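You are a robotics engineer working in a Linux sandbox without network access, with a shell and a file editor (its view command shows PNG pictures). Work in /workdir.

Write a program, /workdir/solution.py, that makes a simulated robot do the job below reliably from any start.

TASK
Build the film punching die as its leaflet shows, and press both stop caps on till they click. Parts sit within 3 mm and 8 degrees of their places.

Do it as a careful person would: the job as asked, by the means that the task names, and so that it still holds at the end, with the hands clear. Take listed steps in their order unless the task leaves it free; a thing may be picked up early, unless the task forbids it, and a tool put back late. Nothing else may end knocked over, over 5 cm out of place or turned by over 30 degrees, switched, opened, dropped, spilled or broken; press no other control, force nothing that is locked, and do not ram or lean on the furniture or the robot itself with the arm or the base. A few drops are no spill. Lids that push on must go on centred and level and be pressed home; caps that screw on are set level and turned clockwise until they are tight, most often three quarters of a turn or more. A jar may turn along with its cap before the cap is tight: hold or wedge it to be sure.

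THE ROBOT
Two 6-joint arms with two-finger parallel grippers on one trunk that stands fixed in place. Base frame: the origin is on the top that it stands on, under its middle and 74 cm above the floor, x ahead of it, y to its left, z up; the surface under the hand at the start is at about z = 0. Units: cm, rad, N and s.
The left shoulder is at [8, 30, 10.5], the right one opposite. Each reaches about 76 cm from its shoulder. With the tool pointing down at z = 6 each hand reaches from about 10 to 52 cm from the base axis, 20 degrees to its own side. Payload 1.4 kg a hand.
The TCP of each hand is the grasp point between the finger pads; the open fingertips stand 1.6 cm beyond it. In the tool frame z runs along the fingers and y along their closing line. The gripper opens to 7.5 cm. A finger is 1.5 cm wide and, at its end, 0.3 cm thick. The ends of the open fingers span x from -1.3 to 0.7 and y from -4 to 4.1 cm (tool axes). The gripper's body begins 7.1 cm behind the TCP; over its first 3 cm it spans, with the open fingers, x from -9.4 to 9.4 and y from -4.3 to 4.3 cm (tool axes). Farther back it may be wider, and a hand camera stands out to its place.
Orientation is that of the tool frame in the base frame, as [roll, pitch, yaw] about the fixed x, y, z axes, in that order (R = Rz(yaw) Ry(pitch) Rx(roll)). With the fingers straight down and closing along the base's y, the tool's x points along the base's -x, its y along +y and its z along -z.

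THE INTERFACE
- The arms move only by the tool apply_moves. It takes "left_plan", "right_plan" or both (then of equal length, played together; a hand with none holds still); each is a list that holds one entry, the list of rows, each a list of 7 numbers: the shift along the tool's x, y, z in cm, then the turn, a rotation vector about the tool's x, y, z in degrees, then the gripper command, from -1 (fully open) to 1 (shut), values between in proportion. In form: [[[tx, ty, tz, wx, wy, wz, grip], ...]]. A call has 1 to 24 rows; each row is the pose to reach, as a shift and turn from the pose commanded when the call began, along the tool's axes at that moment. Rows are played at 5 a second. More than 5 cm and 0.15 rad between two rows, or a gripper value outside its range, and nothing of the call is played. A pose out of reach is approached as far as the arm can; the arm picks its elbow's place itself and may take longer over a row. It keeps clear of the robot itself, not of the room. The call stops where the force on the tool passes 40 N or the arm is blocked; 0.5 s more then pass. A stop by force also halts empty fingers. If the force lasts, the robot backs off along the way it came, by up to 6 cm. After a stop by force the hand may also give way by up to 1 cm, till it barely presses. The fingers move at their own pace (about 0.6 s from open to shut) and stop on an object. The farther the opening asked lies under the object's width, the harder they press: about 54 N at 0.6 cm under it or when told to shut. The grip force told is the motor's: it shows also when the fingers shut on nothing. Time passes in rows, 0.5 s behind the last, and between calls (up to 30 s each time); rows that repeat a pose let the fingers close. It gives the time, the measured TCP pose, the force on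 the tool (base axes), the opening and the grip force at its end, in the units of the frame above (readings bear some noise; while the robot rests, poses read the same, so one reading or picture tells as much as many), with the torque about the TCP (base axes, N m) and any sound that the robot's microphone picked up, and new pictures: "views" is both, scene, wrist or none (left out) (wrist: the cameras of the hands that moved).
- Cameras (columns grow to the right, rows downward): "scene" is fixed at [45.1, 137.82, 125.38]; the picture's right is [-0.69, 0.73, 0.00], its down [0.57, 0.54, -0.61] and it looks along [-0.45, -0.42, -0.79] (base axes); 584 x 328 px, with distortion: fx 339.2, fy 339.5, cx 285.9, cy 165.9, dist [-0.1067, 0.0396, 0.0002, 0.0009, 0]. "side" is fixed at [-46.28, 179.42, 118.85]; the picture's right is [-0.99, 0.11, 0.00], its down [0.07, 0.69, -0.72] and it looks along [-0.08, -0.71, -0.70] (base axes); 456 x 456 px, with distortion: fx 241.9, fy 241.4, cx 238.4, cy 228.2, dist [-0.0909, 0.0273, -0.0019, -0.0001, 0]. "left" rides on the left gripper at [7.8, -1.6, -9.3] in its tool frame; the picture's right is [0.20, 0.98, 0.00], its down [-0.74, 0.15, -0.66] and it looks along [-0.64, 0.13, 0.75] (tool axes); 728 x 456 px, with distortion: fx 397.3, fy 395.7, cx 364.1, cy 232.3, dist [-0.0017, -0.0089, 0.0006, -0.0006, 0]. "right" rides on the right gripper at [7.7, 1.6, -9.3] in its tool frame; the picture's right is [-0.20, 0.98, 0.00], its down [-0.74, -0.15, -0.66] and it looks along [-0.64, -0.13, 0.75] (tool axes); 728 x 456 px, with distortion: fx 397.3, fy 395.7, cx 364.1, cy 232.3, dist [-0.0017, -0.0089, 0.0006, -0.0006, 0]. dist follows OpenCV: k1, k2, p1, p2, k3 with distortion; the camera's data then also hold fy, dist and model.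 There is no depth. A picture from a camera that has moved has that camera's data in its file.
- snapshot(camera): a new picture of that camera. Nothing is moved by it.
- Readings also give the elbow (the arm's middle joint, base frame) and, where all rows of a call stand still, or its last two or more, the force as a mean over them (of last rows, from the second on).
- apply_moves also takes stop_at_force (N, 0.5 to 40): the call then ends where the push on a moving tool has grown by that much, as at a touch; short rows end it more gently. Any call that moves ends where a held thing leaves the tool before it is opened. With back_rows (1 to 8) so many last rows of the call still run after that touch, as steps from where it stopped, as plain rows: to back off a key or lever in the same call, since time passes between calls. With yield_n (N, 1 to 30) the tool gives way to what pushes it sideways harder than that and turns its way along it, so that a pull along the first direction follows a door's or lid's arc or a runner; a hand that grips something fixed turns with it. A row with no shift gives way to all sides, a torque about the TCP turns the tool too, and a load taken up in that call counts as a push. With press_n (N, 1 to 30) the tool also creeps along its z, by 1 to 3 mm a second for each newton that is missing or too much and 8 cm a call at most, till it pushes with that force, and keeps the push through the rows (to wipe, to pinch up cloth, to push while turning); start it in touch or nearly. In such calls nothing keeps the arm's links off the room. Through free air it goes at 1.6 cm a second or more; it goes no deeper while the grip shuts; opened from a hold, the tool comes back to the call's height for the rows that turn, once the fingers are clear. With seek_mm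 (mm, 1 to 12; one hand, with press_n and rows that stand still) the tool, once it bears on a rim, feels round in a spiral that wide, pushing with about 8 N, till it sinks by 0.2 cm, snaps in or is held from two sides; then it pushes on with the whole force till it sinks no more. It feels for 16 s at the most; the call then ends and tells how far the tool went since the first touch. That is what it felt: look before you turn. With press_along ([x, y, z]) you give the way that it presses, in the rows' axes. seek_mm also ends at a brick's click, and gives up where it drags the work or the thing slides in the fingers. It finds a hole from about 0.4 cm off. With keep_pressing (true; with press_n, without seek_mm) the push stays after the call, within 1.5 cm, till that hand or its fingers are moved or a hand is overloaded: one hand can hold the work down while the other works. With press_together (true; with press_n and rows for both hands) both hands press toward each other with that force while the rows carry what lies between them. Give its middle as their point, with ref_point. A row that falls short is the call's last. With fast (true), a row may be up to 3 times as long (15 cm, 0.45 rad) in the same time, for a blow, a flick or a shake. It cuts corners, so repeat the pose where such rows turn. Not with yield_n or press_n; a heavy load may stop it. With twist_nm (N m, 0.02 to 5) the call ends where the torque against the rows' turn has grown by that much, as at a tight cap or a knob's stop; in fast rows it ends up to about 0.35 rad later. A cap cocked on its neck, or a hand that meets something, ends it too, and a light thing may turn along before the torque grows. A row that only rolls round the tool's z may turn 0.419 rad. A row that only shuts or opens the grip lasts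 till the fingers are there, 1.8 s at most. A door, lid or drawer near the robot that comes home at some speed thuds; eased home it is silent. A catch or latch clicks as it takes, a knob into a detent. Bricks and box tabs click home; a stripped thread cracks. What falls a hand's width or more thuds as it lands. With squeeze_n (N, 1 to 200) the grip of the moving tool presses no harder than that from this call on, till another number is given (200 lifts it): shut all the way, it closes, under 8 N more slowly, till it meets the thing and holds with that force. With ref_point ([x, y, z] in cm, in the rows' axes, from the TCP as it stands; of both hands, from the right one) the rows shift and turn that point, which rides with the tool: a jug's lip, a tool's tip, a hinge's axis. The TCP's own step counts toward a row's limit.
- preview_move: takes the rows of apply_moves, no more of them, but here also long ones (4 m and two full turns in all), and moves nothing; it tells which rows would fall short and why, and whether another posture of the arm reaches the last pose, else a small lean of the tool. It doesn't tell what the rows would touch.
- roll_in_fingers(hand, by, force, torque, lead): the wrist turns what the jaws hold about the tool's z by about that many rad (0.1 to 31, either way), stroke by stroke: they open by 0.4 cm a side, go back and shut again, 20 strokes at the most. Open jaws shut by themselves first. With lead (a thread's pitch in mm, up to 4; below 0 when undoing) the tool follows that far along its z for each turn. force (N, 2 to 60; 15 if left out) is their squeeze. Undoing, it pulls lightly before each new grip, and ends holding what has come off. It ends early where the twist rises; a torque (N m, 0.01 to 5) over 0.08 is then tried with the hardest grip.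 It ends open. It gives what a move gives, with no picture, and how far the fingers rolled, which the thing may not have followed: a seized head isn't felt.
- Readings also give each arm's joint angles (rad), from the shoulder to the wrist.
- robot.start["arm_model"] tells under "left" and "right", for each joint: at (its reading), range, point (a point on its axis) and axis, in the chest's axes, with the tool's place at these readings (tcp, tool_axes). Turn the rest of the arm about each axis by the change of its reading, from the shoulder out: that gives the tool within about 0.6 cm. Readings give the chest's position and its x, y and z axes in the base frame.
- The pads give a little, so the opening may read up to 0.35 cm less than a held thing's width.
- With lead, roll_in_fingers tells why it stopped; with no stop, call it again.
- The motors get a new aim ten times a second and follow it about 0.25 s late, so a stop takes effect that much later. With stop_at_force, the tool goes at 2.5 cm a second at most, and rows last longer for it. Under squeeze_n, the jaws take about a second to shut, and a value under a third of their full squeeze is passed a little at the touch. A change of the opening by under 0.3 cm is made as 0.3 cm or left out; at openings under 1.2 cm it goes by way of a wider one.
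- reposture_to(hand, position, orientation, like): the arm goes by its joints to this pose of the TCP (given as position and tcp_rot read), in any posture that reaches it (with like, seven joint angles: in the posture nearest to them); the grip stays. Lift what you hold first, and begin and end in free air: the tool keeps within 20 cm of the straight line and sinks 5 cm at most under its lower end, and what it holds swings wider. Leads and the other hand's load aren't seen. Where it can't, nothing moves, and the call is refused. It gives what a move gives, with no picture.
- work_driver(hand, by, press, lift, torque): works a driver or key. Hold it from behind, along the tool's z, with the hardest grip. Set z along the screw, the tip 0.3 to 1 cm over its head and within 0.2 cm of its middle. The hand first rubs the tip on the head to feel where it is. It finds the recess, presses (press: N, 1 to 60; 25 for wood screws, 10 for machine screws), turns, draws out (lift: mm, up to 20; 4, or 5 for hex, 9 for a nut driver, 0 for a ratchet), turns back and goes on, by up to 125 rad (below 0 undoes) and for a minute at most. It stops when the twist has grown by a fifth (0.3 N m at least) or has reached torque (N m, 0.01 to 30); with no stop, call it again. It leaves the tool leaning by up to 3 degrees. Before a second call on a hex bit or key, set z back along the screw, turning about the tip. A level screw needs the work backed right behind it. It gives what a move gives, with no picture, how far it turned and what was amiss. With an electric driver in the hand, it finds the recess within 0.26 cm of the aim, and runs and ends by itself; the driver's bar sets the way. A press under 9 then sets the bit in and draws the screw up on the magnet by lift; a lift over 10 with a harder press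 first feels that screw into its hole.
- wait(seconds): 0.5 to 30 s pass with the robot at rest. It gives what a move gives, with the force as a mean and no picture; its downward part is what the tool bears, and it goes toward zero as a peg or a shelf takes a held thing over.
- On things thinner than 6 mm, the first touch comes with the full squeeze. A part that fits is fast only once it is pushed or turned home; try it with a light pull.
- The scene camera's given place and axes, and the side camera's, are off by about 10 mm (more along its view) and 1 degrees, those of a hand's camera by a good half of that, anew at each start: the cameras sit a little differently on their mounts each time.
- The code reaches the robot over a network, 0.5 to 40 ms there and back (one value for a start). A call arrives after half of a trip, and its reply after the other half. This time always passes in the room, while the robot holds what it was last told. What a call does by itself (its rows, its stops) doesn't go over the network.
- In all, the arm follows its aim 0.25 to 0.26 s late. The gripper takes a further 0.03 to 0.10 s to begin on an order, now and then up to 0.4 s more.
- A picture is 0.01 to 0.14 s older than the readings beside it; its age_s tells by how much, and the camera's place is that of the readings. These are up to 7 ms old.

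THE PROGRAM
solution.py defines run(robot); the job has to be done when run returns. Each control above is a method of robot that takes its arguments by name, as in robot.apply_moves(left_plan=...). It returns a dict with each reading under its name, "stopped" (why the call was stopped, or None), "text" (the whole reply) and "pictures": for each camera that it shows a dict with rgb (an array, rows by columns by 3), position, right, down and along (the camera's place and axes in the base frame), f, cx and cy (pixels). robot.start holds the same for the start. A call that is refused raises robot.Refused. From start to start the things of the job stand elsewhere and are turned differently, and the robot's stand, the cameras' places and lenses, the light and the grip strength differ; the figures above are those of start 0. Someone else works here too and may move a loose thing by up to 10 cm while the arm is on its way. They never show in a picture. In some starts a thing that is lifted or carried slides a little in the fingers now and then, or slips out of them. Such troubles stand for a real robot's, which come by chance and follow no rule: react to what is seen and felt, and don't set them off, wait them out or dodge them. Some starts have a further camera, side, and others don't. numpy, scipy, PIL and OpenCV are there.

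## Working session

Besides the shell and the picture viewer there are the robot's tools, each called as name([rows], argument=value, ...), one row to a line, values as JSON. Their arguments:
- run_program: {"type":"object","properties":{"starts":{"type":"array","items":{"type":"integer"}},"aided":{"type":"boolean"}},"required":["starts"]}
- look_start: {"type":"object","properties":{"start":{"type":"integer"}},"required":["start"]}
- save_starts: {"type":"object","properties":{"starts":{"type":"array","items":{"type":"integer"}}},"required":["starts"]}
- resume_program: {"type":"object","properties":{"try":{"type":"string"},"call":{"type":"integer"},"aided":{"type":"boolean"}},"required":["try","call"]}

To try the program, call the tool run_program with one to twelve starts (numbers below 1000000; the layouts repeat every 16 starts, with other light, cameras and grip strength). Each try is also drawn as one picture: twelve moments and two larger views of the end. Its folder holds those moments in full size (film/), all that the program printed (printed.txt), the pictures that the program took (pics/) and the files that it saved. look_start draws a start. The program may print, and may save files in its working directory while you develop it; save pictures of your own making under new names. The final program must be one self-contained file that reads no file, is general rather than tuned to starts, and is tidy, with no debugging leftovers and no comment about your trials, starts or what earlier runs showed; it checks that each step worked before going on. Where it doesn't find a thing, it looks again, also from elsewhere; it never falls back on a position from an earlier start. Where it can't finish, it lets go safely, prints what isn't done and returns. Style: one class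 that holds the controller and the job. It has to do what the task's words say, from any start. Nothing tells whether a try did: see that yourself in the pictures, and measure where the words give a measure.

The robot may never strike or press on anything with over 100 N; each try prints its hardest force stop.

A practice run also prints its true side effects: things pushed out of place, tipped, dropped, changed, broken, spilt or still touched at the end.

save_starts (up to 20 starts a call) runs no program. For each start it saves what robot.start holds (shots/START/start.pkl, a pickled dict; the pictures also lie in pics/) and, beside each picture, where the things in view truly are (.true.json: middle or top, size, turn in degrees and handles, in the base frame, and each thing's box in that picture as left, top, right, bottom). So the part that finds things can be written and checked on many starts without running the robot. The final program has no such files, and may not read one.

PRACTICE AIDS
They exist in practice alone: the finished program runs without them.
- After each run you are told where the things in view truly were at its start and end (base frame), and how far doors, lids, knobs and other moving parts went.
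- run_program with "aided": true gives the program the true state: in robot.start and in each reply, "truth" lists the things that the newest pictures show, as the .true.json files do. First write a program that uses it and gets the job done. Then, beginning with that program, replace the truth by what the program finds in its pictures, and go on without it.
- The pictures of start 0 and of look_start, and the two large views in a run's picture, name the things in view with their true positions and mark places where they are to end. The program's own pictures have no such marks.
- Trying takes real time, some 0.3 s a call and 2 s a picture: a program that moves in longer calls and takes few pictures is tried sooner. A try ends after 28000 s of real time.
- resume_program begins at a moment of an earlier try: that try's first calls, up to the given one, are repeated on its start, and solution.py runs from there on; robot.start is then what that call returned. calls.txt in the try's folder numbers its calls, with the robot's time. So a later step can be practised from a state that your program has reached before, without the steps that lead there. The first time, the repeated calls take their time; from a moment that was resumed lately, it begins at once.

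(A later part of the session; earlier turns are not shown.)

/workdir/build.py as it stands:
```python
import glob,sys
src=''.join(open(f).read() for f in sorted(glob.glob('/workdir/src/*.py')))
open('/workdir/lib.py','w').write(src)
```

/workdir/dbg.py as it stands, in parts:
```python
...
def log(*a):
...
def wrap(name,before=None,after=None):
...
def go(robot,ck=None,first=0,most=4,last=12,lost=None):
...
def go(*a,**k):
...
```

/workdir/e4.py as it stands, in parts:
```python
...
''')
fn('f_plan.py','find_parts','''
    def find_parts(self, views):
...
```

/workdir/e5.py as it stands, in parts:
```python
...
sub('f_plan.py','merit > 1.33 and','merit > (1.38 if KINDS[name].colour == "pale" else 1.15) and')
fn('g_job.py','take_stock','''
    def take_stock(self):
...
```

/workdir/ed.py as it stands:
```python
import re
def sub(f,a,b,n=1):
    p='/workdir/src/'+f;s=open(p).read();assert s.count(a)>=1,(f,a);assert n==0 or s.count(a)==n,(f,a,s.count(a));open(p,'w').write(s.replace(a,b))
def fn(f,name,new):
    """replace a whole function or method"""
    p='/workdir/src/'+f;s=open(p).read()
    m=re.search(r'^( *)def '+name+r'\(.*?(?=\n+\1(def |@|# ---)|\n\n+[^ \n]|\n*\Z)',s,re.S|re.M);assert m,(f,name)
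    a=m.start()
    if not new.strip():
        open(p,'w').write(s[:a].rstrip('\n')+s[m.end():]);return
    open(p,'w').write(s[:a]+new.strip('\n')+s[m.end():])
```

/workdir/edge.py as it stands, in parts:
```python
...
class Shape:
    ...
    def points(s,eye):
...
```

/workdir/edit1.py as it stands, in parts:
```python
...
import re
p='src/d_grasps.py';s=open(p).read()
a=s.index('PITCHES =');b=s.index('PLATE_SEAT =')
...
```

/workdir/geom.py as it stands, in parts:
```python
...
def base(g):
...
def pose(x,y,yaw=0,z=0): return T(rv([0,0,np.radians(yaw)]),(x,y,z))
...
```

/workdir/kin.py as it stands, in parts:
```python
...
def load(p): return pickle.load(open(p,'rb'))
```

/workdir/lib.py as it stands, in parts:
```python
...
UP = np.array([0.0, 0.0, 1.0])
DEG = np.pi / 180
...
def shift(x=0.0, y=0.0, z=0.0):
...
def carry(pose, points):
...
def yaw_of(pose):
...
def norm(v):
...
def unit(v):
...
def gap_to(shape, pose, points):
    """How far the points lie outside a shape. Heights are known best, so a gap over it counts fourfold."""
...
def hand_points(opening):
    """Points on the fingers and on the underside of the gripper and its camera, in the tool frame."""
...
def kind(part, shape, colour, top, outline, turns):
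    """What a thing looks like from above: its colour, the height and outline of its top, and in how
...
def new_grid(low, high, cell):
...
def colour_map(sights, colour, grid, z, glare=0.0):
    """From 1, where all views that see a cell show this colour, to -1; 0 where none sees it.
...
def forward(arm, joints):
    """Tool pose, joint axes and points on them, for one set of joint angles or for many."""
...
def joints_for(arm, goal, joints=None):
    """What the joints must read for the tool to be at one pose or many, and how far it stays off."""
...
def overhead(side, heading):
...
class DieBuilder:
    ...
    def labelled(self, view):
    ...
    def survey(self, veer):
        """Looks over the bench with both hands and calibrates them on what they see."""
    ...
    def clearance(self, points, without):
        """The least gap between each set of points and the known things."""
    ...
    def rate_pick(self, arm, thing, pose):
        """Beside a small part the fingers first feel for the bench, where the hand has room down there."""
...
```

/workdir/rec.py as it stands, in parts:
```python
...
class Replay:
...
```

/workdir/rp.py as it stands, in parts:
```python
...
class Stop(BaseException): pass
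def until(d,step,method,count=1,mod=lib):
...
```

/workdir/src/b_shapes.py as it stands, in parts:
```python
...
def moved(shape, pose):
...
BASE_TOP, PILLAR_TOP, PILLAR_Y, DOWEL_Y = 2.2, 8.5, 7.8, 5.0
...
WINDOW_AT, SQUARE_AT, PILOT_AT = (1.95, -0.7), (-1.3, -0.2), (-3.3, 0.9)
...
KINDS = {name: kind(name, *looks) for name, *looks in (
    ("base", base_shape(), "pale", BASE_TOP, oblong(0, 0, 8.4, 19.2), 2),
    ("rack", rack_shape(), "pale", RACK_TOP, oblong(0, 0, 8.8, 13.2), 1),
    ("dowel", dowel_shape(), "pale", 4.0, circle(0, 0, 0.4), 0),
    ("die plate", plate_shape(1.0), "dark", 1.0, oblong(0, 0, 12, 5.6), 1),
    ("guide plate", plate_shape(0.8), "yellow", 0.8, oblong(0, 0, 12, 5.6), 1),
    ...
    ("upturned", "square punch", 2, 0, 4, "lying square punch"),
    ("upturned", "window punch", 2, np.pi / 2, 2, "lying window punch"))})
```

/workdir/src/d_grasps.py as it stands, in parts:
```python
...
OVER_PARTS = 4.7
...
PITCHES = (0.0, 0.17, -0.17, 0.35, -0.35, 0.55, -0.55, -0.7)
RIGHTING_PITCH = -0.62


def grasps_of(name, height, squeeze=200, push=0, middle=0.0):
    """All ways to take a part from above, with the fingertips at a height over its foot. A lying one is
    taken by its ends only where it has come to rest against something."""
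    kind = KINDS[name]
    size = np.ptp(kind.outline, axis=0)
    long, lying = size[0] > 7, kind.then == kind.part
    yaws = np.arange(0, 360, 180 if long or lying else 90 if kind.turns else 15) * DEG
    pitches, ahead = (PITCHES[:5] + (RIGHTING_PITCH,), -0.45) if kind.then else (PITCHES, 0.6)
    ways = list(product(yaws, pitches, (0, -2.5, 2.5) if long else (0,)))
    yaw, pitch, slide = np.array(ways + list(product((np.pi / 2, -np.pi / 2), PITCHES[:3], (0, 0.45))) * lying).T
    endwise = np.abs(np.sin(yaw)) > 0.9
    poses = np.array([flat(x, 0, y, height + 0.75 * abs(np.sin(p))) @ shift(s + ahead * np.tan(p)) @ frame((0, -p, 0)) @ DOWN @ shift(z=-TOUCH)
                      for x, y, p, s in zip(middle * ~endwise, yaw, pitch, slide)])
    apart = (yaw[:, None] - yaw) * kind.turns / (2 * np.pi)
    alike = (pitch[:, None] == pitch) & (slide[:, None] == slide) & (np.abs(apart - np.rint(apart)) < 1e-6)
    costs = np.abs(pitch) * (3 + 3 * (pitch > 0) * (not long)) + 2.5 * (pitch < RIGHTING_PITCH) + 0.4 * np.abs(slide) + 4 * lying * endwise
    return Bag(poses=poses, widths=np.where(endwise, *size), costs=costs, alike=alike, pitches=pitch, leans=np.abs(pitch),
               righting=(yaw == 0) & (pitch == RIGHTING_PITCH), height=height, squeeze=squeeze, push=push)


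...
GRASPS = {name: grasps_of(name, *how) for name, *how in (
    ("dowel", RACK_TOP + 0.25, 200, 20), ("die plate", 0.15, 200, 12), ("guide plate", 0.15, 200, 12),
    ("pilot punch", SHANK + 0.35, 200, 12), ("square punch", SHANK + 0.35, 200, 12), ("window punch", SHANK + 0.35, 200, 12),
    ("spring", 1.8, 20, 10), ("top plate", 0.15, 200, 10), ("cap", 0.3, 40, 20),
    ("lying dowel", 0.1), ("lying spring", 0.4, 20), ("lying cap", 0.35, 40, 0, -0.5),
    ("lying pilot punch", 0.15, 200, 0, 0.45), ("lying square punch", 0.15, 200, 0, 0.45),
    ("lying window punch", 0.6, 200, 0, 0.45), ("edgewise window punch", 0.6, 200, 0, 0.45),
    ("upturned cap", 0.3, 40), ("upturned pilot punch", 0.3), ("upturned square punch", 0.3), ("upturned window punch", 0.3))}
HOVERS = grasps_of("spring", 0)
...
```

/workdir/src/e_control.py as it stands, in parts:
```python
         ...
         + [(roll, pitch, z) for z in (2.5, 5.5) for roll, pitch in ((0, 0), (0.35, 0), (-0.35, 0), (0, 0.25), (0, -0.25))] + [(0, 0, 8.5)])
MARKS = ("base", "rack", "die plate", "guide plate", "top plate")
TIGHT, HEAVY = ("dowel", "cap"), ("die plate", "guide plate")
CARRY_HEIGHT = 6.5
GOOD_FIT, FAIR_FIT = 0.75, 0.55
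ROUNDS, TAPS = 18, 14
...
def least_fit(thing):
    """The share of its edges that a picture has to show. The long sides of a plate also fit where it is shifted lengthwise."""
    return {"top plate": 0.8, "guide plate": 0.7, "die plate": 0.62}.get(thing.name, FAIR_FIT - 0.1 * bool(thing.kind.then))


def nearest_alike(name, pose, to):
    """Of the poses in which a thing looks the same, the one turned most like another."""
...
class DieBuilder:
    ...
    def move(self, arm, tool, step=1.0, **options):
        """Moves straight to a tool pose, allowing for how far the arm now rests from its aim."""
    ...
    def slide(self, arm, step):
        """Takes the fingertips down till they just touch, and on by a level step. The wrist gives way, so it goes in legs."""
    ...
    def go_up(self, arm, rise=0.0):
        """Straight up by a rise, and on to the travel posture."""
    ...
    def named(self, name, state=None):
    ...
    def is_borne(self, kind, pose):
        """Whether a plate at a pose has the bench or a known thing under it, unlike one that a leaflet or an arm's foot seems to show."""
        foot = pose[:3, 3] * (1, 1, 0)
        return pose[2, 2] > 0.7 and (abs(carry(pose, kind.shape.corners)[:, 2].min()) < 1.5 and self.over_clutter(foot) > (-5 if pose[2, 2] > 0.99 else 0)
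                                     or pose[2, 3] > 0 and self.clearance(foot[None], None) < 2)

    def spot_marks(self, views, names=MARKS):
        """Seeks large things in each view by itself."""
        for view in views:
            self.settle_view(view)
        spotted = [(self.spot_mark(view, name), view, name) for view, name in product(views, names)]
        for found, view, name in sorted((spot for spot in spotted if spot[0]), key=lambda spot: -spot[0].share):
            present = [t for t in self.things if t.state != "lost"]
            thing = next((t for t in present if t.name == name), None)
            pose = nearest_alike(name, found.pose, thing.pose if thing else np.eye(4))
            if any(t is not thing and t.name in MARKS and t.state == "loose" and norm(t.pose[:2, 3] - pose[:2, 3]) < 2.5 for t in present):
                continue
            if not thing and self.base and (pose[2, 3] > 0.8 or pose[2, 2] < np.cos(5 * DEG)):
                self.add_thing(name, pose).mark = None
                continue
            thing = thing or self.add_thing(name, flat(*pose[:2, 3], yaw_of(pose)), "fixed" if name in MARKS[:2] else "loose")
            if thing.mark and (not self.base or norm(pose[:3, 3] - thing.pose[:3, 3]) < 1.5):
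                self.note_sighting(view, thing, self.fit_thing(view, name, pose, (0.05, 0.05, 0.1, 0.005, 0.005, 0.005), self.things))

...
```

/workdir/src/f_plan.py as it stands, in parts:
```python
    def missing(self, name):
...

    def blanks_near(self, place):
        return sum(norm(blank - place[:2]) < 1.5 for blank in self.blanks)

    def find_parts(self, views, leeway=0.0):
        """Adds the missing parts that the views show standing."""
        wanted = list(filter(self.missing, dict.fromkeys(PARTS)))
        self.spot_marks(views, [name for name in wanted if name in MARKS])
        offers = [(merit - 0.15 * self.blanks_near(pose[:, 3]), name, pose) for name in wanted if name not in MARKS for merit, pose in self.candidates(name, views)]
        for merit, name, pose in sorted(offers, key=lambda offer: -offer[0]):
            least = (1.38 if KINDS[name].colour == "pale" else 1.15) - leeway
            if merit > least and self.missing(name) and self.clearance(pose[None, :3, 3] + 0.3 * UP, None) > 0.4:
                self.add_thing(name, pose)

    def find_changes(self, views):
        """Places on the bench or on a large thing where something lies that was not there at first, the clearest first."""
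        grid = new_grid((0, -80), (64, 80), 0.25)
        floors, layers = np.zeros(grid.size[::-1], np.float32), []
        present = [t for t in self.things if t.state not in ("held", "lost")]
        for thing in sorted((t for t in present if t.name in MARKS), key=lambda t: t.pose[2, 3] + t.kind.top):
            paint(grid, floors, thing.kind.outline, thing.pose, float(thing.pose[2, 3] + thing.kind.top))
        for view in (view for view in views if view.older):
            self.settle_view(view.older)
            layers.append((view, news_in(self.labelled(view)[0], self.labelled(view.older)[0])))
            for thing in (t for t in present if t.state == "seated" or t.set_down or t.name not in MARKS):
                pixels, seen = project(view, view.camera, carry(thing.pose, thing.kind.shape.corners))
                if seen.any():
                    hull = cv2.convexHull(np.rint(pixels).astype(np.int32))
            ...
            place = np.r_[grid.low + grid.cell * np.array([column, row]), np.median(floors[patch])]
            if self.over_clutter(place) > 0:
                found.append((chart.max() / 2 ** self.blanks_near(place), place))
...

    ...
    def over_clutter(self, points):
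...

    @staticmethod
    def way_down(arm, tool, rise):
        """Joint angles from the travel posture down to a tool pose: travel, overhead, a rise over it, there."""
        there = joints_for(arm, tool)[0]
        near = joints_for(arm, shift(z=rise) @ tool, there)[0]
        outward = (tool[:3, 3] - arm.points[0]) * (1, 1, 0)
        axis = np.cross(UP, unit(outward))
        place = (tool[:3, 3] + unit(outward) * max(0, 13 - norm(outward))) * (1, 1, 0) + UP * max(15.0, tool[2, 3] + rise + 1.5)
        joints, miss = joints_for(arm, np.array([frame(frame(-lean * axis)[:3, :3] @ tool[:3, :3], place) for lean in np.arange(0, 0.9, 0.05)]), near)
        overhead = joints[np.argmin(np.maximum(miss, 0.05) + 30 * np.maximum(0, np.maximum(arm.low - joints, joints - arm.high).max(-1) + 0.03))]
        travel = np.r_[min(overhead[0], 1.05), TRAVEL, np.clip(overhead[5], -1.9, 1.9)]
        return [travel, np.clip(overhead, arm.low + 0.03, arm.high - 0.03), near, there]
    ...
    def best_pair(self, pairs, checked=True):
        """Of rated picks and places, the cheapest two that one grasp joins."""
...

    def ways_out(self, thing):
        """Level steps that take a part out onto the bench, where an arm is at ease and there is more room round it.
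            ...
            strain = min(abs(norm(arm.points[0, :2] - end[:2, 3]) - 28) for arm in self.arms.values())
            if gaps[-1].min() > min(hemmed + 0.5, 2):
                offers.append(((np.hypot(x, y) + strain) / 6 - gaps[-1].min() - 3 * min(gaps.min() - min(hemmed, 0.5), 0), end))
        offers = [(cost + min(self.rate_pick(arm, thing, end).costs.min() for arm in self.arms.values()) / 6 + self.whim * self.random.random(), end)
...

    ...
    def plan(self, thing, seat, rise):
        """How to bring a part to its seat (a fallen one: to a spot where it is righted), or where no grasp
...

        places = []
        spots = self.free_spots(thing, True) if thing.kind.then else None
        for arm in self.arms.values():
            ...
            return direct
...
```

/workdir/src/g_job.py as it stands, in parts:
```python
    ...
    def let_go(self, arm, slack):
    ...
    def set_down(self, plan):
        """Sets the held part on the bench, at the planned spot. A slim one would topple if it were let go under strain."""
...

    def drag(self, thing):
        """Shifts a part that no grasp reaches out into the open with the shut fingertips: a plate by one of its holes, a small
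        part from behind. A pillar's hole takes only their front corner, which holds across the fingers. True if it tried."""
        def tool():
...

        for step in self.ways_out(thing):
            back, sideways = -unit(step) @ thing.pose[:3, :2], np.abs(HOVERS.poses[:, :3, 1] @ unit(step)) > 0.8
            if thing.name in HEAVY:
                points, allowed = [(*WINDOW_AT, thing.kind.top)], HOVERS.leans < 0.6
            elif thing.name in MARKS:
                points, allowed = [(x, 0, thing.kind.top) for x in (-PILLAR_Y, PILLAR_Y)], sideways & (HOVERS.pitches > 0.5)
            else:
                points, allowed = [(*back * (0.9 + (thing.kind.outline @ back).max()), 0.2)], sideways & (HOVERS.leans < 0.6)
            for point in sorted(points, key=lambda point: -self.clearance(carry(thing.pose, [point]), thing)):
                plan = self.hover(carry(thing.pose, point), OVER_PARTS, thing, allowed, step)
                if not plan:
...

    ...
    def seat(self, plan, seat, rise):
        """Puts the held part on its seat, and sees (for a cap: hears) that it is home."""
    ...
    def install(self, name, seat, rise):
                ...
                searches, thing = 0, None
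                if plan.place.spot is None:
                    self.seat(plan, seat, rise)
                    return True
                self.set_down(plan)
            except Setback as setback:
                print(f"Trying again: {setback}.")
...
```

View /workdir/v/a.png

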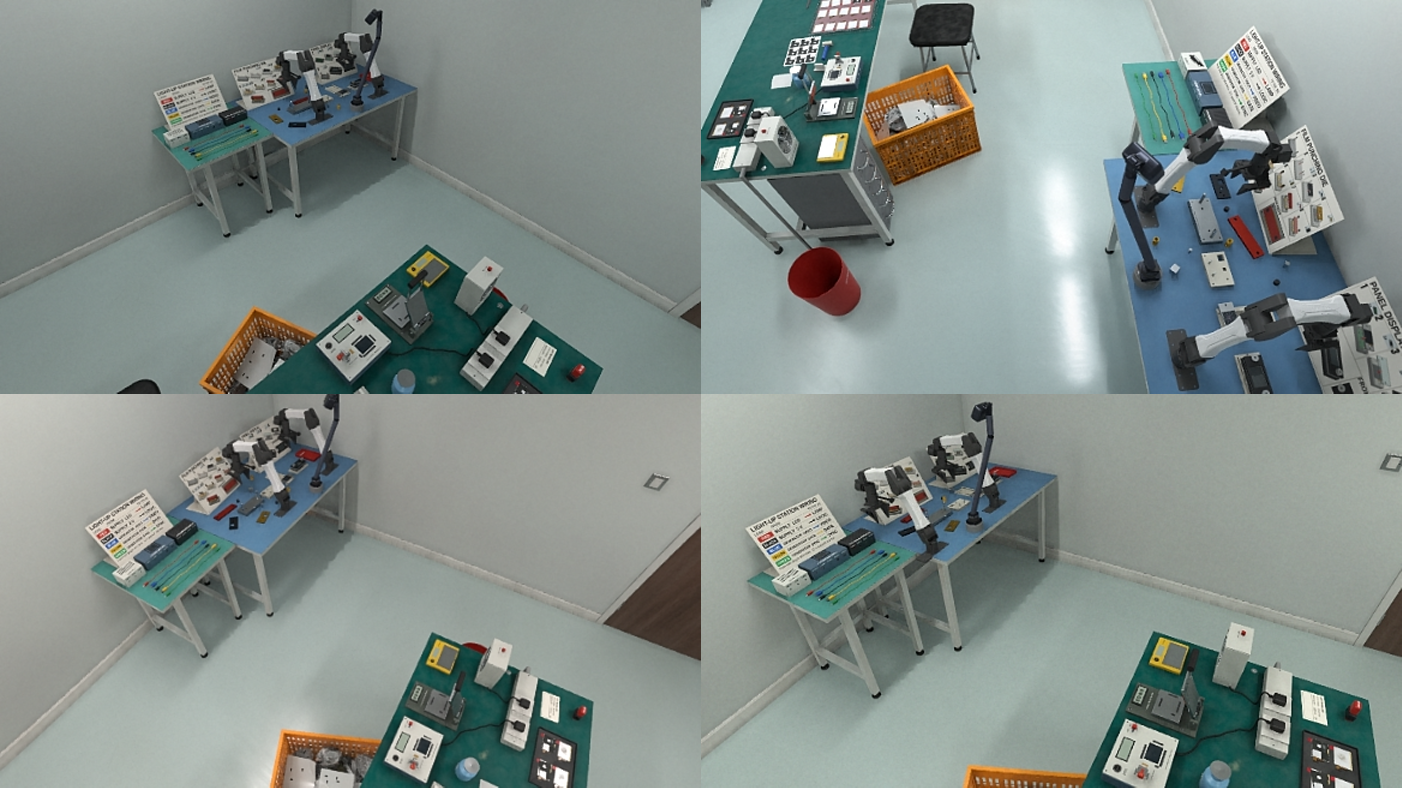

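```bash
cd /workdir && cat > /tmp/e.py <<'EOF'
import sys; sys.path.insert(0,'/workdir')
from ed import *
fn('e_control.py','bench_beyond','''
    def bench_beyond(self, arm, station, views):
        """Whether the views show bench, or parts on it, under and beyond the place of the hand at a station."""
        place = forward(arm, overhead(*station))[0][:2, 3]
        place = place + 7 * unit(place - arm.points[0, :2])
        sights, grid = [self.labelled(view) for view in views], new_grid(place - 6, place + 6, 0.5)
        chart = np.max([colour_map(sights, colour, grid, 0) for colour in ("bench", "dark", "yellow", "red")], 0)
        return np.sum(chart > 0) > np.sum(chart < 0) / 3
''')
EOF
python3 /tmp/e.py; python3 build.py; cat > t43.py <<'EOF'
import sys,glob,inspect,textwrap,lib
from rec import *
from lib import *
class Done(BaseException): pass
src=textwrap.dedent(inspect.getsource(DieBuilder.bench_beyond)).replace("    return np.sum","    print(' %d/%d'%(np.sum(chart>0),np.sum(chart<0)),end='')\n    return np.sum")
exec(src,lib.__dict__);DieBuilder.bench_beyond=lib.bench_beyond
def stop(s): raise Done()
DieBuilder.recalibrate=stop
for d in sys.argv[1:]:
    print(d,end='')
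    try: DieBuilder(Replay('runs/'+d)).survey(0)
    except BaseException as e: print(' ',repr(e)[:50])
EOF
python3 t43.py 047_start284 046_start288 046_start290 046_start294 & python3 t43.py 046_start293 047_start282 047_start278 047_start277 > o1.txt; wait; cat o1.txt;  W=230 ./lg 047_start277 "offset|  press" | awk '/STEP 4/,0' | head -50
```

```text
047_start284 39/51  End('call 32: snapshot asked, apply_moves recorded
046_start288 97/8 41/3 576/0 535/40  Done()
046_start290 96/0 80/0 529/8 547/11  Done()
046_start294 110/0 0/91  Done()
046_start293 102/12 78/0 563/0 544/20  Done()
047_start282 237/13 42/0 415/159 526/13  Done()
047_start278 101/0 0/68  Done()
047_start277 94/1 68/0 564/0 550/6  Done()
[340] STEP 4 pilot punch t=531 real 646
[342] PLAN pilot punch [22.68 42.72] left cost 9.2 pitch 0.00 grasp 0 16 
[345] SETBACK the pilot punch is not where it was seen
[347] SEARCH pilot punch 0
[356] CHANGES [array([15.59, 34.92,  0.  ]), array([22.96, 45.72,  0.  ])]
[366] IDENTIFIED [15.59 34.92  0.  ] nothing 
[371] IDENTIFIED [22.96 45.72  0.  ] lying pilot punch [22.68 45.66] 93 
[371] PLAN none
[371] DRAG 
[371] WAYS lying pilot punch [22.68 45.66  0.  ] [0. 0. 1.] [array([-3.9 ,  2.25,  0.  ]), array([-3. ,  5.2,  0. ]), array([-2.6,  1.5,  0. ]), array([-4.  ,  6.93,  0.  ]), array([-3.,  0.,  0.]), array([-4.5,  0. ,  0. ])]
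[371] DRAGGED False
[371] PLAN none
[371] DRAG 
[371] WAYS lying pilot punch [22.68 45.66  0.  ] [0. 0. 1.] [array([-2.25,  3.9 ,  0.  ]), array([-3.9 ,  2.25,  0.  ]), array([-2.6,  1.5,  0. ]), array([-3. ,  5.2,  0. ]), array([-4.  ,  6.93,  0.  ]), array([-6.93,  4.  ,  0. 
[371] DRAGGED False
[371] SEARCH pilot punch 1
[409] CHANGES [array([15.36, 35.06,  0.  ]), array([22.92, 45.89,  0.  ]), array([ 31.16, -46.76,   0.  ]), array([ 37.94, -50.23,   0.  ])]
[425] IDENTIFIED [15.36 35.06  0.  ] nothing 
[431] IDENTIFIED [22.92 45.89  0.  ] lying pilot punch [22.72 45.56] 92 
[431] PLAN none
[431] DRAG 
[431] WAYS lying pilot punch [22.72 45.56  0.  ] [0. 0. 1.] [array([-5.2,  3. ,  0. ]), array([-3. ,  5.2,  0. ]), array([-2.6,  1.5,  0. ]), array([-4.5,  0. ,  0. ]), array([-3.,  0.,  0.]), array([-6.93,  4.  ,  0.  ])]
[431] DRAGGED False
[431] PLAN none
[431] DRAG 
[431] WAYS lying pilot punch [22.72 45.56  0.  ] [0. 0. 1.] [array([-4.  ,  6.93,  0.  ]), array([-3.,  0.,  0.]), array([-3.9 ,  2.25,  0.  ]), array([-3.9 , -2.25,  0.  ]), array([-2.25,  3.9 ,  0.  ]), array([-3. ,  5.2,  0. ])
[431] DRAGGED False
[431] SEARCH pilot punch 2
[469] CHANGES [array([ 37.88, -50.23,   0.  ]), array([ 31.  , -46.65,   0.  ]), array([29.69, 31.9 ,  2.2 ])]
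[472]    >> the right forearm leant on something, up to 17 N
[472]    >> stopped in row 8 (right hand): the arm was blocked
[472] SETBACK the arm was stopped on its way
[474] SEARCH pilot punch 3
[512] CHANGES [array([28.86, 30.42,  0.  ])]
[518] IDENTIFIED [28.86 30.42  0.  ] nothing 
[518] THINGS []
[518] SEARCH pilot punch 4
[556] CHANGES [array([15.4 , 35.06,  0.  ])]
[567] IDENTIFIED [15.4  35.06  0.  ] nothing 
[567] THINGS []
[569] END t=956 real 1037
```

```bash
cd /workdir && W=200 ./lg 047_start278 "offset|  press" | awk '/STEP 3/,0' | head -24; grep -h SETTLE runs/047*/log.txt | cut -c1-230;  grep -c "LOW None" runs/047*/log.txt | grep -v ":0"
```

```text
[197] STEP 3 guide plate t=297 real 391
[199] PLAN guide plate [22.93 41.4 ] left cost 2.5 pitch 0.00 grasp 0 0 
[213] PICKED width 5.58 hold (-0.10 0.00 -0.01|0.0 -0.0 0.0)
[214] LOW 57
[217] DROP guide plate at [25.63 20.42  6.83] base [28.47 20.38]
[222] HEIGHT guide plate None 
[224] TAMP
[229] HEIGHT guide plate None 
[231] SETBACK the guide plate is not on its seat
[231] SEARCH guide plate 0
[240] THINGS []
[240] SEARCH guide plate 1
[271] THINGS []
[271] SEARCH guide plate 2
[301] THINGS []
[301] SEARCH guide plate 3
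[331] THINGS []
[331] SEARCH guide plate 4
[361] THINGS []
[363] END t=642 real 747
[120] SETTLE off (-0.02 -0.01 1.45|-0.1 0.3 -0.0) at [ 8.2  14.71  3.73] joints [ 1.16 -0.36  2.48  0.98  1.54  1.13] aim [ 1.16 -0.36  2.48  0.98  1.54  1.13] want [ 1.16 -0.33  2.53  0.91  1.54  1.12] miss 0.00
[240] SETTLE off (0.63 2.65 2.98|-1.2 0.7 0.0) at [21.53 30.97  7.91] joints [-0.56 -0.84  2.6   1.04  1.35  1.08] aim [-0.56 -0.84  2.6   1.04  1.35  1.08] want [-0.58 -0.88  2.75  0.96  1.34  1.06] miss 0.00
[286] SETTLE off (-1.73 -0.20 -0.02|0.6 -3.1 -1.0) at [16.76 -1.51  4.05] joints [ 1.29 -0.18  2.59 -0.12  1.77  0.14] aim [ 1.29 -0.19  2.57 -0.1   1.75  0.15] want [ 1.29 -0.19  2.57 -0.16  1.77  0.14] miss 0.00
```

```bash
cd /workdir && cat rp.py; cat > t44.py <<'EOF'
from rp import *
import lib
np.set_printoptions(precision=2,suppress=True,linewidth=200)
B,a=until('047_start277',4,'plan',2)[:2]
th=a[0];print(th.name,th.pose[:3,3],yaw_of(th.pose),B.base.pose[:3,3])
B.robot=None;B.reply=None;pickle.dump((B,a),open('/tmp/b277.pkl','wb'))
for A in B.arms.values():
    r=B.rate_pick(A,th,th.pose);print(A.hand,r.costs)
print([(t.name,t.state,t.pose[:2,3]) for t in B.things])
EOF
python3 t44.py
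```

```text
"""replay a run from a checkpoint up to a call; gives the builder and the last view"""
import sys,pickle,glob; from lib import *; import lib
from rec import *
np.set_printoptions(precision=2,suppress=True,linewidth=200)
OFF=[0,-30,-10,-30,-40,0,-20,-40,-40,-40,-10,-30,-10,-30,-40,-30]
class Stop(BaseException): pass
def until(d,step,method,count=1,mod=lib):
    n,B=pickle.load(open(f'{d}/ck_{step}.pkl','rb'))
    for t in B.things: t.kind=KINDS[t.name]
    R=Replay(d)
    import re,os
    n0=0 if os.path.exists(d+'/ck_0.pkl') else int(re.search(r'\[(\d+)',open(d+'/log.txt').read())[1])
    for _ in range(n-n0): next(R.it)
    R.n=n;B.robot=R;got=[]
    g=getattr(B,method)
    def w(*a,**k):
        got.append(a)
        if len(got)>=count: raise Stop()
        return g(*a,**k)
    setattr(B,method,w)
    try: B.install(*STEPS[step])
    except Stop: pass
    delattr(B,method)
    return B,got[-1]
def truth_at(d,n):
    for i,c in enumerate(calls(d)):
        if i==n: return c[2].get('truth')Traceback (most recent call last):
  File "/workdir/t44.py", line 4, in <module>
    B,a=until('047_start277',4,'plan',2)[:2]
        ~~~~~^^^^^^^^^^^^^^^^^^^^^^^^^^^
  File "/workdir/rp.py", line 8, in until
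    n,B=pickle.load(open(f'{d}/ck_{step}.pkl','rb'))
                    ~~~~^^^^^^^^^^^^^^^^^^^^^^^^^^^
FileNotFoundError: [Errno 2] No such file or directory: '047_start277/ck_4.pkl'
```

```bash
cd /workdir && sed -i "s#until('047#until('runs/047#" t44.py && python3 t44.py
```

```text
Trying again: the pilot punch is not where it was seen.
lying pilot punch [22.68 45.66  0.  ] 1.617753004406987 [28.   40.32  0.  ]
left [inf inf inf inf inf inf inf inf inf inf inf inf inf inf inf inf inf inf inf inf inf inf inf inf]
right [inf inf inf inf inf inf inf inf inf inf inf inf inf inf inf inf inf inf inf inf inf inf inf inf]
[('rack', 'fixed', array([26.75, 19.77])), ('guide plate', 'lost', array([13.36, 45.8 ])), ('base', 'fixed', array([28.  , 40.32])), ('top plate', 'loose', array([39.34, 53.77])), ('die plate', 'lost', array([19.55, 40.5 ])), ('dowel', 'seated', array([28.05, 45.32])), ('dowel', 'seated', array([27.96, 35.32])), ('square punch', 'loose', array([20.82, 36.85])), ('window punch', 'loose', array([39.31, 25.71])), ('spring', 'loose', array([49.  , 11.88])), ('pilot punch', 'lost', array([22.68, 42.72])), ('cap', 'loose', array([39.88, 39.92])), ('spring', 'loose', array([16.08, 11.65])), ('cap', 'loose', array([15.08, 28.11])), ('die plate', 'seated', array([28.  , 40.32])), ('guide plate', 'lost', array([25.05, 40.15])), ('guide plate', 'lost', array([20.51, 39.85])), ('guide plate', 'seated', array([28.  , 40.32])), ('lying pilot punch', 'loose', array([22.68, 45.66]))]
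```

```bash
cd /workdir && cat > t45.py <<'EOF'
from rp import *
B,a=pickle.load(open('/tmp/b277.pkl','rb'));th=a[0];A=B.arms['left'];G=GRASPS[th.name]
for k in range(len(G.poses)):
  out=[]
  for dz in (0,):
    tool=th.pose@G.poses[k];q,m=joints_for(A,tool);op=min(G.widths[k]+1.4,7.5);P=carry(tool,hand_points(op))
    w=forward(A,q+A.errors[:6])[2];W=np.vstack([w[3]+WRIST,w[4]+WRIST])
    gs={t.name:gap_to(t.kind.shape,t.pose,P) for t in B.things if t.state not in('lost','held') and t is not th}
    n=min(gs,key=lambda n:gs[n].min())
    print(k,G.pitches[k],G.widths[k],'cam dir',tool[:2,0],'miss %.2f'%m,q,n,'%.2f'%gs[n].min(),P[gs[n].argmin()],'wrist %.1f'%B.clearance(W,th))
EOF
python3 t45.py
```

```text
0 0.0 1.3 cam dir [ 0.05 -1.  ] miss 0.00 [-0.9   0.06  2.21  0.88  1.58  0.73] base -0.55 [24.4  45.49  1.65] wrist 3.0
1 0.17 1.3 cam dir [ 0.05 -0.98] miss 0.00 [-0.81 -0.07  2.31  0.79  1.71  0.82] base -0.57 [24.42 45.17  1.64] wrist 3.0
2 -0.17 1.3 cam dir [ 0.05 -0.98] miss 0.00 [-0.97  0.2   2.09  1.    1.48  0.66] base -0.53 [24.39 45.83  1.87] wrist 3.0
3 0.35 1.3 cam dir [ 0.04 -0.94] miss 0.00 [-0.7  -0.19  2.42  0.7   1.86  0.91] base -0.58 [24.43 44.86  1.58] wrist 3.0
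4 -0.35 1.3 cam dir [ 0.04 -0.94] miss 0.00 [-1.03  0.35  1.96  1.14  1.39  0.58] base -0.51 [24.39 48.27  2.05] wrist 3.0
5 -0.62 1.3 cam dir [ 0.04 -0.81] miss 0.00 [-1.1   0.59  1.77  1.35  1.28  0.46] base -0.48 [24.37 48.8   1.66] wrist 3.0
6 0.0 1.3 cam dir [-0.05  1.  ] miss 1.40 [-0.61 -0.15  2.41  0.9   1.58 -2.08] base -0.64 [24.47 43.94  1.65] wrist 3.0
7 0.17 1.3 cam dir [-0.05  0.98] miss 3.99 [-0.73 -0.06  2.3   1.03  1.45 -2.08] base -0.56 [24.41 45.27  1.97] wrist 3.0
8 -0.17 1.3 cam dir [-0.05  0.98] miss 0.00 [-0.47 -0.22  2.5   0.81  1.73 -1.99] base -0.83 [24.66 42.62  1.91] wrist 3.0
9 0.35 1.3 cam dir [-0.04  0.94] miss 6.62 [-0.83  0.07  2.18  1.17  1.33 -2.08] base -0.49 [24.35 46.6   1.91] wrist 3.0
10 -0.35 1.3 cam dir [-0.04  0.94] miss 0.00 [-0.32 -0.24  2.58  0.72  1.92 -1.84] base -1.09 [24.9  40.88  1.82] wrist 3.0
11 -0.62 1.3 cam dir [-0.04  0.81] miss 0.00 [-0.1  -0.15  2.67  0.61  2.2  -1.62] base -1.24 [26.22 37.54  1.84] wrist 1.7
12 0.0 3.3 cam dir [1.   0.05] miss 5.10 [-0.91 -0.19  2.44  0.91  1.58  2.08] base 0.04 [23.49 43.17  0.15] wrist 3.0
13 0.0 3.3 cam dir [1.   0.05] miss 4.76 [-0.92 -0.21  2.45  0.91  1.58  2.08] base 0.49 [23.05 43.15  0.15] wrist 3.0
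14 0.17 3.3 cam dir [0.98 0.05] miss 7.41 [-0.8  -0.08  2.32  1.04  1.7   2.08] base -0.10 [23.63 43.18  0.55] wrist 3.0
15 0.17 3.3 cam dir [0.98 0.05] miss 7.14 [-0.81 -0.09  2.33  1.04  1.7   2.08] base 0.35 [23.18 43.16  0.55] wrist 3.0
16 -0.17 3.3 cam dir [0.98 0.05] miss 2.65 [-1.03 -0.29  2.55  0.8   1.44  2.08] base 0.12 [23.41 43.17  0.4 ] wrist 3.0
17 -0.17 3.3 cam dir [0.98 0.05] miss 2.22 [-1.05 -0.3   2.56  0.8   1.44  2.08] base 0.57 [22.96 43.15  0.4 ] wrist 3.0
18 0.0 3.3 cam dir [-1.   -0.05] miss 0.00 [-0.65  0.07  2.2   0.89  1.58 -0.59] base -1.05 [25.03 43.52  1.65] wrist 3.0
19 0.0 3.3 cam dir [-1.   -0.05] miss 0.00 [-0.64  0.08  2.19  0.89  1.58 -0.58] base -1.05 [25.48 43.54  1.65] wrist 3.0
20 0.17 3.3 cam dir [-0.98 -0.05] miss 0.00 [-0.73 -0.08  2.32  0.78  1.47 -0.66] base -0.36 [28.3  48.18  6.25] wrist 3.0
21 0.17 3.3 cam dir [-0.98 -0.05] miss 0.00 [-0.72 -0.07  2.31  0.77  1.47 -0.65] die plate -0.71 [25.94 42.97  2.98] wrist 3.0
22 -0.17 3.3 cam dir [-0.98 -0.05] miss 0.00 [-0.59  0.21  2.07  1.02  1.66 -0.52] base -1.17 [26.36 43.58  1.91] wrist 3.0
23 -0.17 3.3 cam dir [-0.98 -0.05] miss 0.00 [-0.59  0.23  2.05  1.02  1.66 -0.51] base -1.17 [26.81 43.6   1.91] wrist 3.0
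```

```bash
cd /workdir && cp -r src src_old10 && cat > /tmp/e.py <<'EOF'
import sys; sys.path.insert(0,'/workdir')
from ed import *
# kinds
sub('b_shapes.py','''    ("upturned", "window punch", 2, np.pi / 2, 2, "lying window punch"))})
''','''    ("upturned", "window punch", 2, np.pi / 2, 2, "lying window punch"))})
# A plate that lies upside down looks like its mirror image.
MIRROR, UPTURNED = np.diag([-1.0, 1, 1, 1]), {"upturned die plate": "die plate", "upturned guide plate": "guide plate"}
KINDS.update({name: Bag(**dict(vars(KINDS[part]), shape=moved(KINDS[part].shape, MIRROR), own=MIRROR)) for name, part in UPTURNED.items()})
''')
sub('d_grasps.py','''RIGHTING_PITCH = -0.62
''','''RIGHTING_PITCH = -0.62
# How far from its middle a plate is taken to be turned over.
PLATE_END = 4.8
''')
sub('d_grasps.py','''taken by its ends only where it has come to rest against something."""''','''taken by its ends only where it has come to rest against something. An upturned plate is laid down by the other end."""''')
sub('d_grasps.py','''    ways = list(product(yaws, pitches, (0, -2.5, 2.5) if long else (0,)))
''','''    slides, mirror = ((-PLATE_END, PLATE_END), -1) if name in UPTURNED else ((0, -2.5, 2.5) if long else (0,), 1)
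    ways = list(product(yaws, pitches, slides))
''')
sub('d_grasps.py','(slide[:, None] == slide)','(slide[:, None] == mirror * slide)')
sub('d_grasps.py','''("upturned window punch", 0.3))}''','''("upturned window punch", 0.3),
    ("upturned die plate", 0.15, 10), ("upturned guide plate", 0.15, 10))}''')
sub('e_control.py','''MARKS = ("base", "rack", "die plate", "guide plate", "top plate")
TIGHT, HEAVY = ("dowel", "cap"), ("die plate", "guide plate")
CARRY_HEIGHT = 6.5
''','''MARKS = ("base", "rack", "die plate", "guide plate", "top plate", *UPTURNED)
TIGHT, HEAVY = ("dowel", "cap"), ("die plate", "guide plate")
CARRY_HEIGHT, WORK_RADIUS = 6.5, 55
''')
sub('e_control.py','.get(thing.name, FAIR_FIT','.get(thing.kind.part, FAIR_FIT')
sub('e_control.py','def spot_marks(self, views, names=MARKS):','def spot_marks(self, views, names=MARKS[:5]):')
sub('e_control.py','''        foot = pose[:3, 3] * (1, 1, 0)
        return pose[2, 2] > 0.7 and (abs(carry(pose, kind.shape.corners)[:, 2].min()) < 1.5 and self.over_clutter(foot) > (-5 if pose[2, 2] > 0.99 else 0)
                                     or pose[2, 3] > 0 and self.clearance(foot[None], None) < 2)
''','''        foot = pose[:3, 3] * (1, 1, 0)
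        on_bench = abs(carry(pose, kind.shape.corners)[:, 2].min()) < 1.5 and self.over_clutter(foot) > (-5 if pose[2, 2] > 0.99 else 0)
        return pose[2, 2] > 0.7 and self.is_near(foot) and (on_bench or pose[2, 3] > 0 and self.clearance(foot[None], None) < 2)
''')
sub('e_control.py','''            thing = next((t for t in present if t.name == name), None)
            pose = nearest_alike(name, found.pose, thing.pose if thing else np.eye(4))
            if any(t is not thing and t.name in MARKS and t.state == "loose" and norm(t.pose[:2, 3] - pose[:2, 3]) < 2.5 for t in present):
                continue
''','''            thing = next((t for t in present if t.name == name), None)
            pose = nearest_alike(name, found.pose, thing.pose if thing else np.eye(4))
            if any(t.kind.part == KINDS[name].part or t.name in MARKS and t.state == "loose" and norm(t.pose[:2, 3] - pose[:2, 3]) < 2.5
                   for t in present if t is not thing):
                continue
''')
sub('f_plan.py','''    def blanks_near(self, place):''','''    def is_near(self, place):
        """Whether a place belongs to this job. What lies beyond is left alone."""
        return norm(place[:2] - self.base.pose[:2, 3]) < WORK_RADIUS

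    def blanks_near(self, place):''')
sub('f_plan.py','''        self.spot_marks(views, [name for name in wanted if name in MARKS])
''','''        upturned = [name for name, part in UPTURNED.items() if part in wanted and self.named(part, "lost")]
        self.spot_marks(views, [name for name in wanted if name in MARKS] + upturned)
''')
sub('f_plan.py','if merit > least and self.missing(name) and self.clearance','if merit > least and self.missing(name) and self.is_near(pose[:, 3]) and self.clearance')
sub('f_plan.py','            if self.over_clutter(place) > 0:','            if self.is_near(place) and self.over_clutter(place) > 0:')
sub('f_plan.py','''        places = []
        spots = self.free_spots''','''        if thing.name in UPTURNED:
            return self.best_pair([(self.rate_pick(arm, thing, thing.pose),) * 2 for arm in self.arms.values()])
        places = []
        spots = self.free_spots''')
sub('f_plan.py','''            if gaps[-1].min() > min(hemmed + 0.5, 2):
''','''            if gaps[-1].min() > min(hemmed + 0.5, 2) and self.clearance(carry(pose, self.drag_points(thing, (x, y, 0)))[:, None], thing).max() > 0.3:
''')
sub('f_plan.py','''    def ways_out(self, thing):''','''    @staticmethod
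    def drag_points(thing, step):
        """Where on a part the shut fingertips go to shift it by a step: into a plate's hole, or behind a small part."""
        kind, back = thing.kind, -unit(np.array(step)) @ thing.pose[:3, :2]
        if kind.part in HEAVY:
            return carry(kind.own, [(*WINDOW_AT, kind.top)])
        if kind.part in MARKS:
            return [(x, 0, kind.top) for x in (-PILLAR_Y, PILLAR_Y)]
        return [(*back * (0.9 + (kind.outline @ back).max()), 0.2)]

    def ways_out(self, thing):''')
sub('g_job.py','''        """Shifts a part that no grasp reaches out into the open with the shut fingertips: a plate by one of its holes, a small
        part from behind. A pillar's hole takes only their front corner, which holds across the fingers. True if it tried."""''',
'''        """Shifts a part that no grasp reaches out into the open with the shut fingertips. A pillar's hole takes only their front
        corner, which holds across the fingers; a small part is pushed by any side of them that is steep. True if it tried."""''')
sub('g_job.py','''            back, sideways = -unit(step) @ thing.pose[:3, :2], np.abs(HOVERS.poses[:, :3, 1] @ unit(step)) > 0.8
            if thing.name in HEAVY:
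                points, allowed = [(*WINDOW_AT, thing.kind.top)], HOVERS.leans < 0.6
            elif thing.name in MARKS:
                points, allowed = [(x, 0, thing.kind.top) for x in (-PILLAR_Y, PILLAR_Y)], sideways & (HOVERS.pitches > 0.5)
            else:
                points, allowed = [(*back * (0.9 + (thing.kind.outline @ back).max()), 0.2)], sideways & (HOVERS.leans < 0.6)
            for point in sorted(points, key=lambda point: -self.clearance(carry(thing.pose, [point]), thing)):
''','''            ahead, across, _ = (unit(step) @ HOVERS.poses[:, :3, :3]).T
            sideways, raised = np.abs(across) > 0.8, HOVERS.pitches > 0.5
            allowed = sideways & raised if thing.name == "top plate" else (HOVERS.leans < 0.6) & (sideways | raised | (ahead > 0.8) | (thing.name in MARKS))
            for point in sorted(self.drag_points(thing, step), key=lambda point: -self.clearance(carry(thing.pose, [point]), thing)):
''')
sub('g_job.py','''    def drag(self, thing):''','''    def turn_over(self, plan):
        """Turns a plate that hangs by one end from a light grip, in which it can swing: it is drawn up till it
        nearly stands on its other end, and laid down over that end in its old place."""
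        arm, pose, half = plan.arm, plan.arm.held.pose, plan.arm.held.kind.outline[:, 0].max()
        start, end = pose @ GRASPS[arm.held.name].poses[[plan.grasp, plan.regrasp]]
        way, length = unit(end[:3, 3] - start[:3, 3]), half + PLATE_END
        for angle in np.linspace(70, 175, 8) * DEG:
            self.move(arm, shift(*way * (PLATE_END - half - length * np.cos(angle)) + UP * (length - 0.9) * np.sin(angle)) @ start, stop_at_force=22)
        self.let_go(arm, 0.7).pose = pose
        self.go_up(arm, OVER_PARTS)

    def drag(self, thing):''')
sub('g_job.py','''                if plan.place.spot is None:
                    self.seat(plan, seat, rise)
                    return True
                self.set_down(plan)
''','''                if plan.arm.held.name in UPTURNED:
                    self.turn_over(plan)
                elif plan.place.spot is not None:
                    self.set_down(plan)
                else:
                    self.seat(plan, seat, rise)
                    return True
''')
EOF
python3 /tmp/e.py; python3 build.py; cat >> dbg.py <<'EOF'
wrap('turn_over',lambda s,*a:log('TURN OVER'))
EOF
cat > t45.py <<'EOF'
from rp import *
B,a=pickle.load(open('/tmp/b277.pkl','rb'));th=a[0];A=B.arms['left']
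class Rob:
    def preview_move(s,**k): return {'text':'ok'}
B.robot=Rob();B.make_way=lambda a:None
for t in B.things: t.kind=KINDS[t.name]
print(B.ways_out(th))
def cd(arm,tool,rise): print('come down',arm.hand,tool[:3,3],tool[:3,0]);raise Stop()
B.come_down=cd
try: print(B.drag(th))
except Stop: pass
EOF
python3 t45.py; grep -n "\[231\]\|\[230\]" runs/047_start278/log.txt; sed -n 229,232p runs/047_start278/calls.txt
```

```text
[array([ 0., 11.,  0.]), array([0., 8., 0.]), array([ 0., 14.,  0.]), array([5.5 , 9.53, 0.  ]), array([ 7.  , 12.12,  0.  ]), array([4.  , 6.93, 0.  ])]
come down left [22.27 43.31  2.54] [ 0.81 -0.47  0.34]
232:[231] SETBACK the guide plate is not on its seat
233:[231] SEARCH guide plate 0
229 351.2 s snapshot
230 353.4 s apply_moves
231 355.2 s apply_moves
232 358.8 s apply_moves
```

```bash
cd /workdir && cat > solution.py <<'EOF'
import sys; sys.path.insert(0,'/workdir')
from dbg import *
def run(robot):
    if '278' in os.getcwd(): go(robot,'/workdir/runs/047_start278/ck_3.pkl',3,most=8,last=5,lost=231)
    else: go(robot,'/workdir/runs/047_start277/ck_4.pkl',4,most=10,last=6,lost=347)
EOF
```

```text
(no output)
```

resume_program(try="047_start278", call=231, aided=true)

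```text
start 278: the program ran to its end; ended at 810 s after 390 calls; force stops 0; side effects: none; picture: runs/048_start278/film.png
truly, at the start (base frame, cm): black die plate middle [38.8, 36.4, 0.5], turned 89.0 degrees; brass guide plate middle [21.8, 41.4, 0.4], turned 65.0 degrees; red top plate middle [41.8, 12.4, 0.6], turned -75.0 degrees; window punch middle [10.3, 1.1, 1.7], turned 43.0 degrees; square punch middle [52.6, -1.3, 1.7], turned -123.0 degrees; yellow die spring middle [33.7, 9.8, 1.9], turned 46.0 degrees; yellow die spring middle [5.9, 13.2, 1.9], turned 15.0 degrees; black stop cap middle [38.0, 25.1, 0.9], turned 64.0 degrees; black stop cap middle [47.1, -7.3, 0.9], turned -12.0 degrees; silver thumb nut middle [28.0, -33.4, 4.9], turned -90.0 degrees; black front bezel middle [28.0, -39.0, 3.8], turned -90.0 degrees; clear cover window middle [28.0, -39.0, 3.2], turned -90.0 degrees; new screen middle [28.0, -39.0, 2.6], turned -90.0 degrees; panel back case middle [28.0, -39.0, 2.9], turned -90.0 degrees; silver thumb nut middle [28.0, -44.6, 4.9], turned -90.0 degrees; cracked screen middle [25.5, -19.5, 1.6], turned -87.0 degrees
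truly, at the end (base frame, cm): black die plate middle [27.5, 20.5, 2.7], turned -90.0 degrees; brass guide plate middle [16.5, 23.3, 0.4], turned -96.0 degrees; red top plate middle [41.8, 12.4, 0.6], turned -75.0 degrees; window punch middle [10.3, 1.1, 1.7], turned 43.0 degrees; square punch middle [52.6, -1.3, 1.7], turned -123.0 degrees; yellow die spring middle [33.7, 9.8, 1.9], turned 46.0 degrees; yellow die spring middle [5.9, 13.2, 1.9], turned 15.0 degrees; black stop cap middle [47.1, -7.3, 0.9], turned -12.0 degrees; silver thumb nut middle [28.0, -33.4, 4.9], turned -90.0 degrees; black front bezel middle [28.0, -39.0, 3.8], turned -90.0 degrees; clear cover window middle [28.0, -39.0, 3.2], turned -90.0 degrees; new screen middle [28.0, -39.0, 2.6], turned -90.0 degrees; silver thumb nut middle [28.0, -44.6, 4.9], turned -90.0 degrees; panel back case middle [28.0, -39.0, 2.9], turned -90.0 degrees; cracked screen middle [25.5, -19.5, 1.6], turned -87.0 degrees; display leaflet middle [58.9, -39.0, 13.3], turned -90.0 degrees
Trying again: the guide plate slipped out of the fingers.
Trying again: the arm was stopped on its way.
Trying again: no grasp reaches the upturned guide plate.
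Trying again: the arm was stopped on its way.
Trying again: no grasp reaches the upturned guide plate.
Trying again: the arm was stopped on its way.
Trying again: the guide plate slipped out of the fingers.
Trying again: the arm was stopped on its way.
Trying again: no grasp reaches the upturned guide plate.
Trying again: the arm was stopped on its way.
Trying again: no grasp reaches the upturned guide plate.
aborted
```

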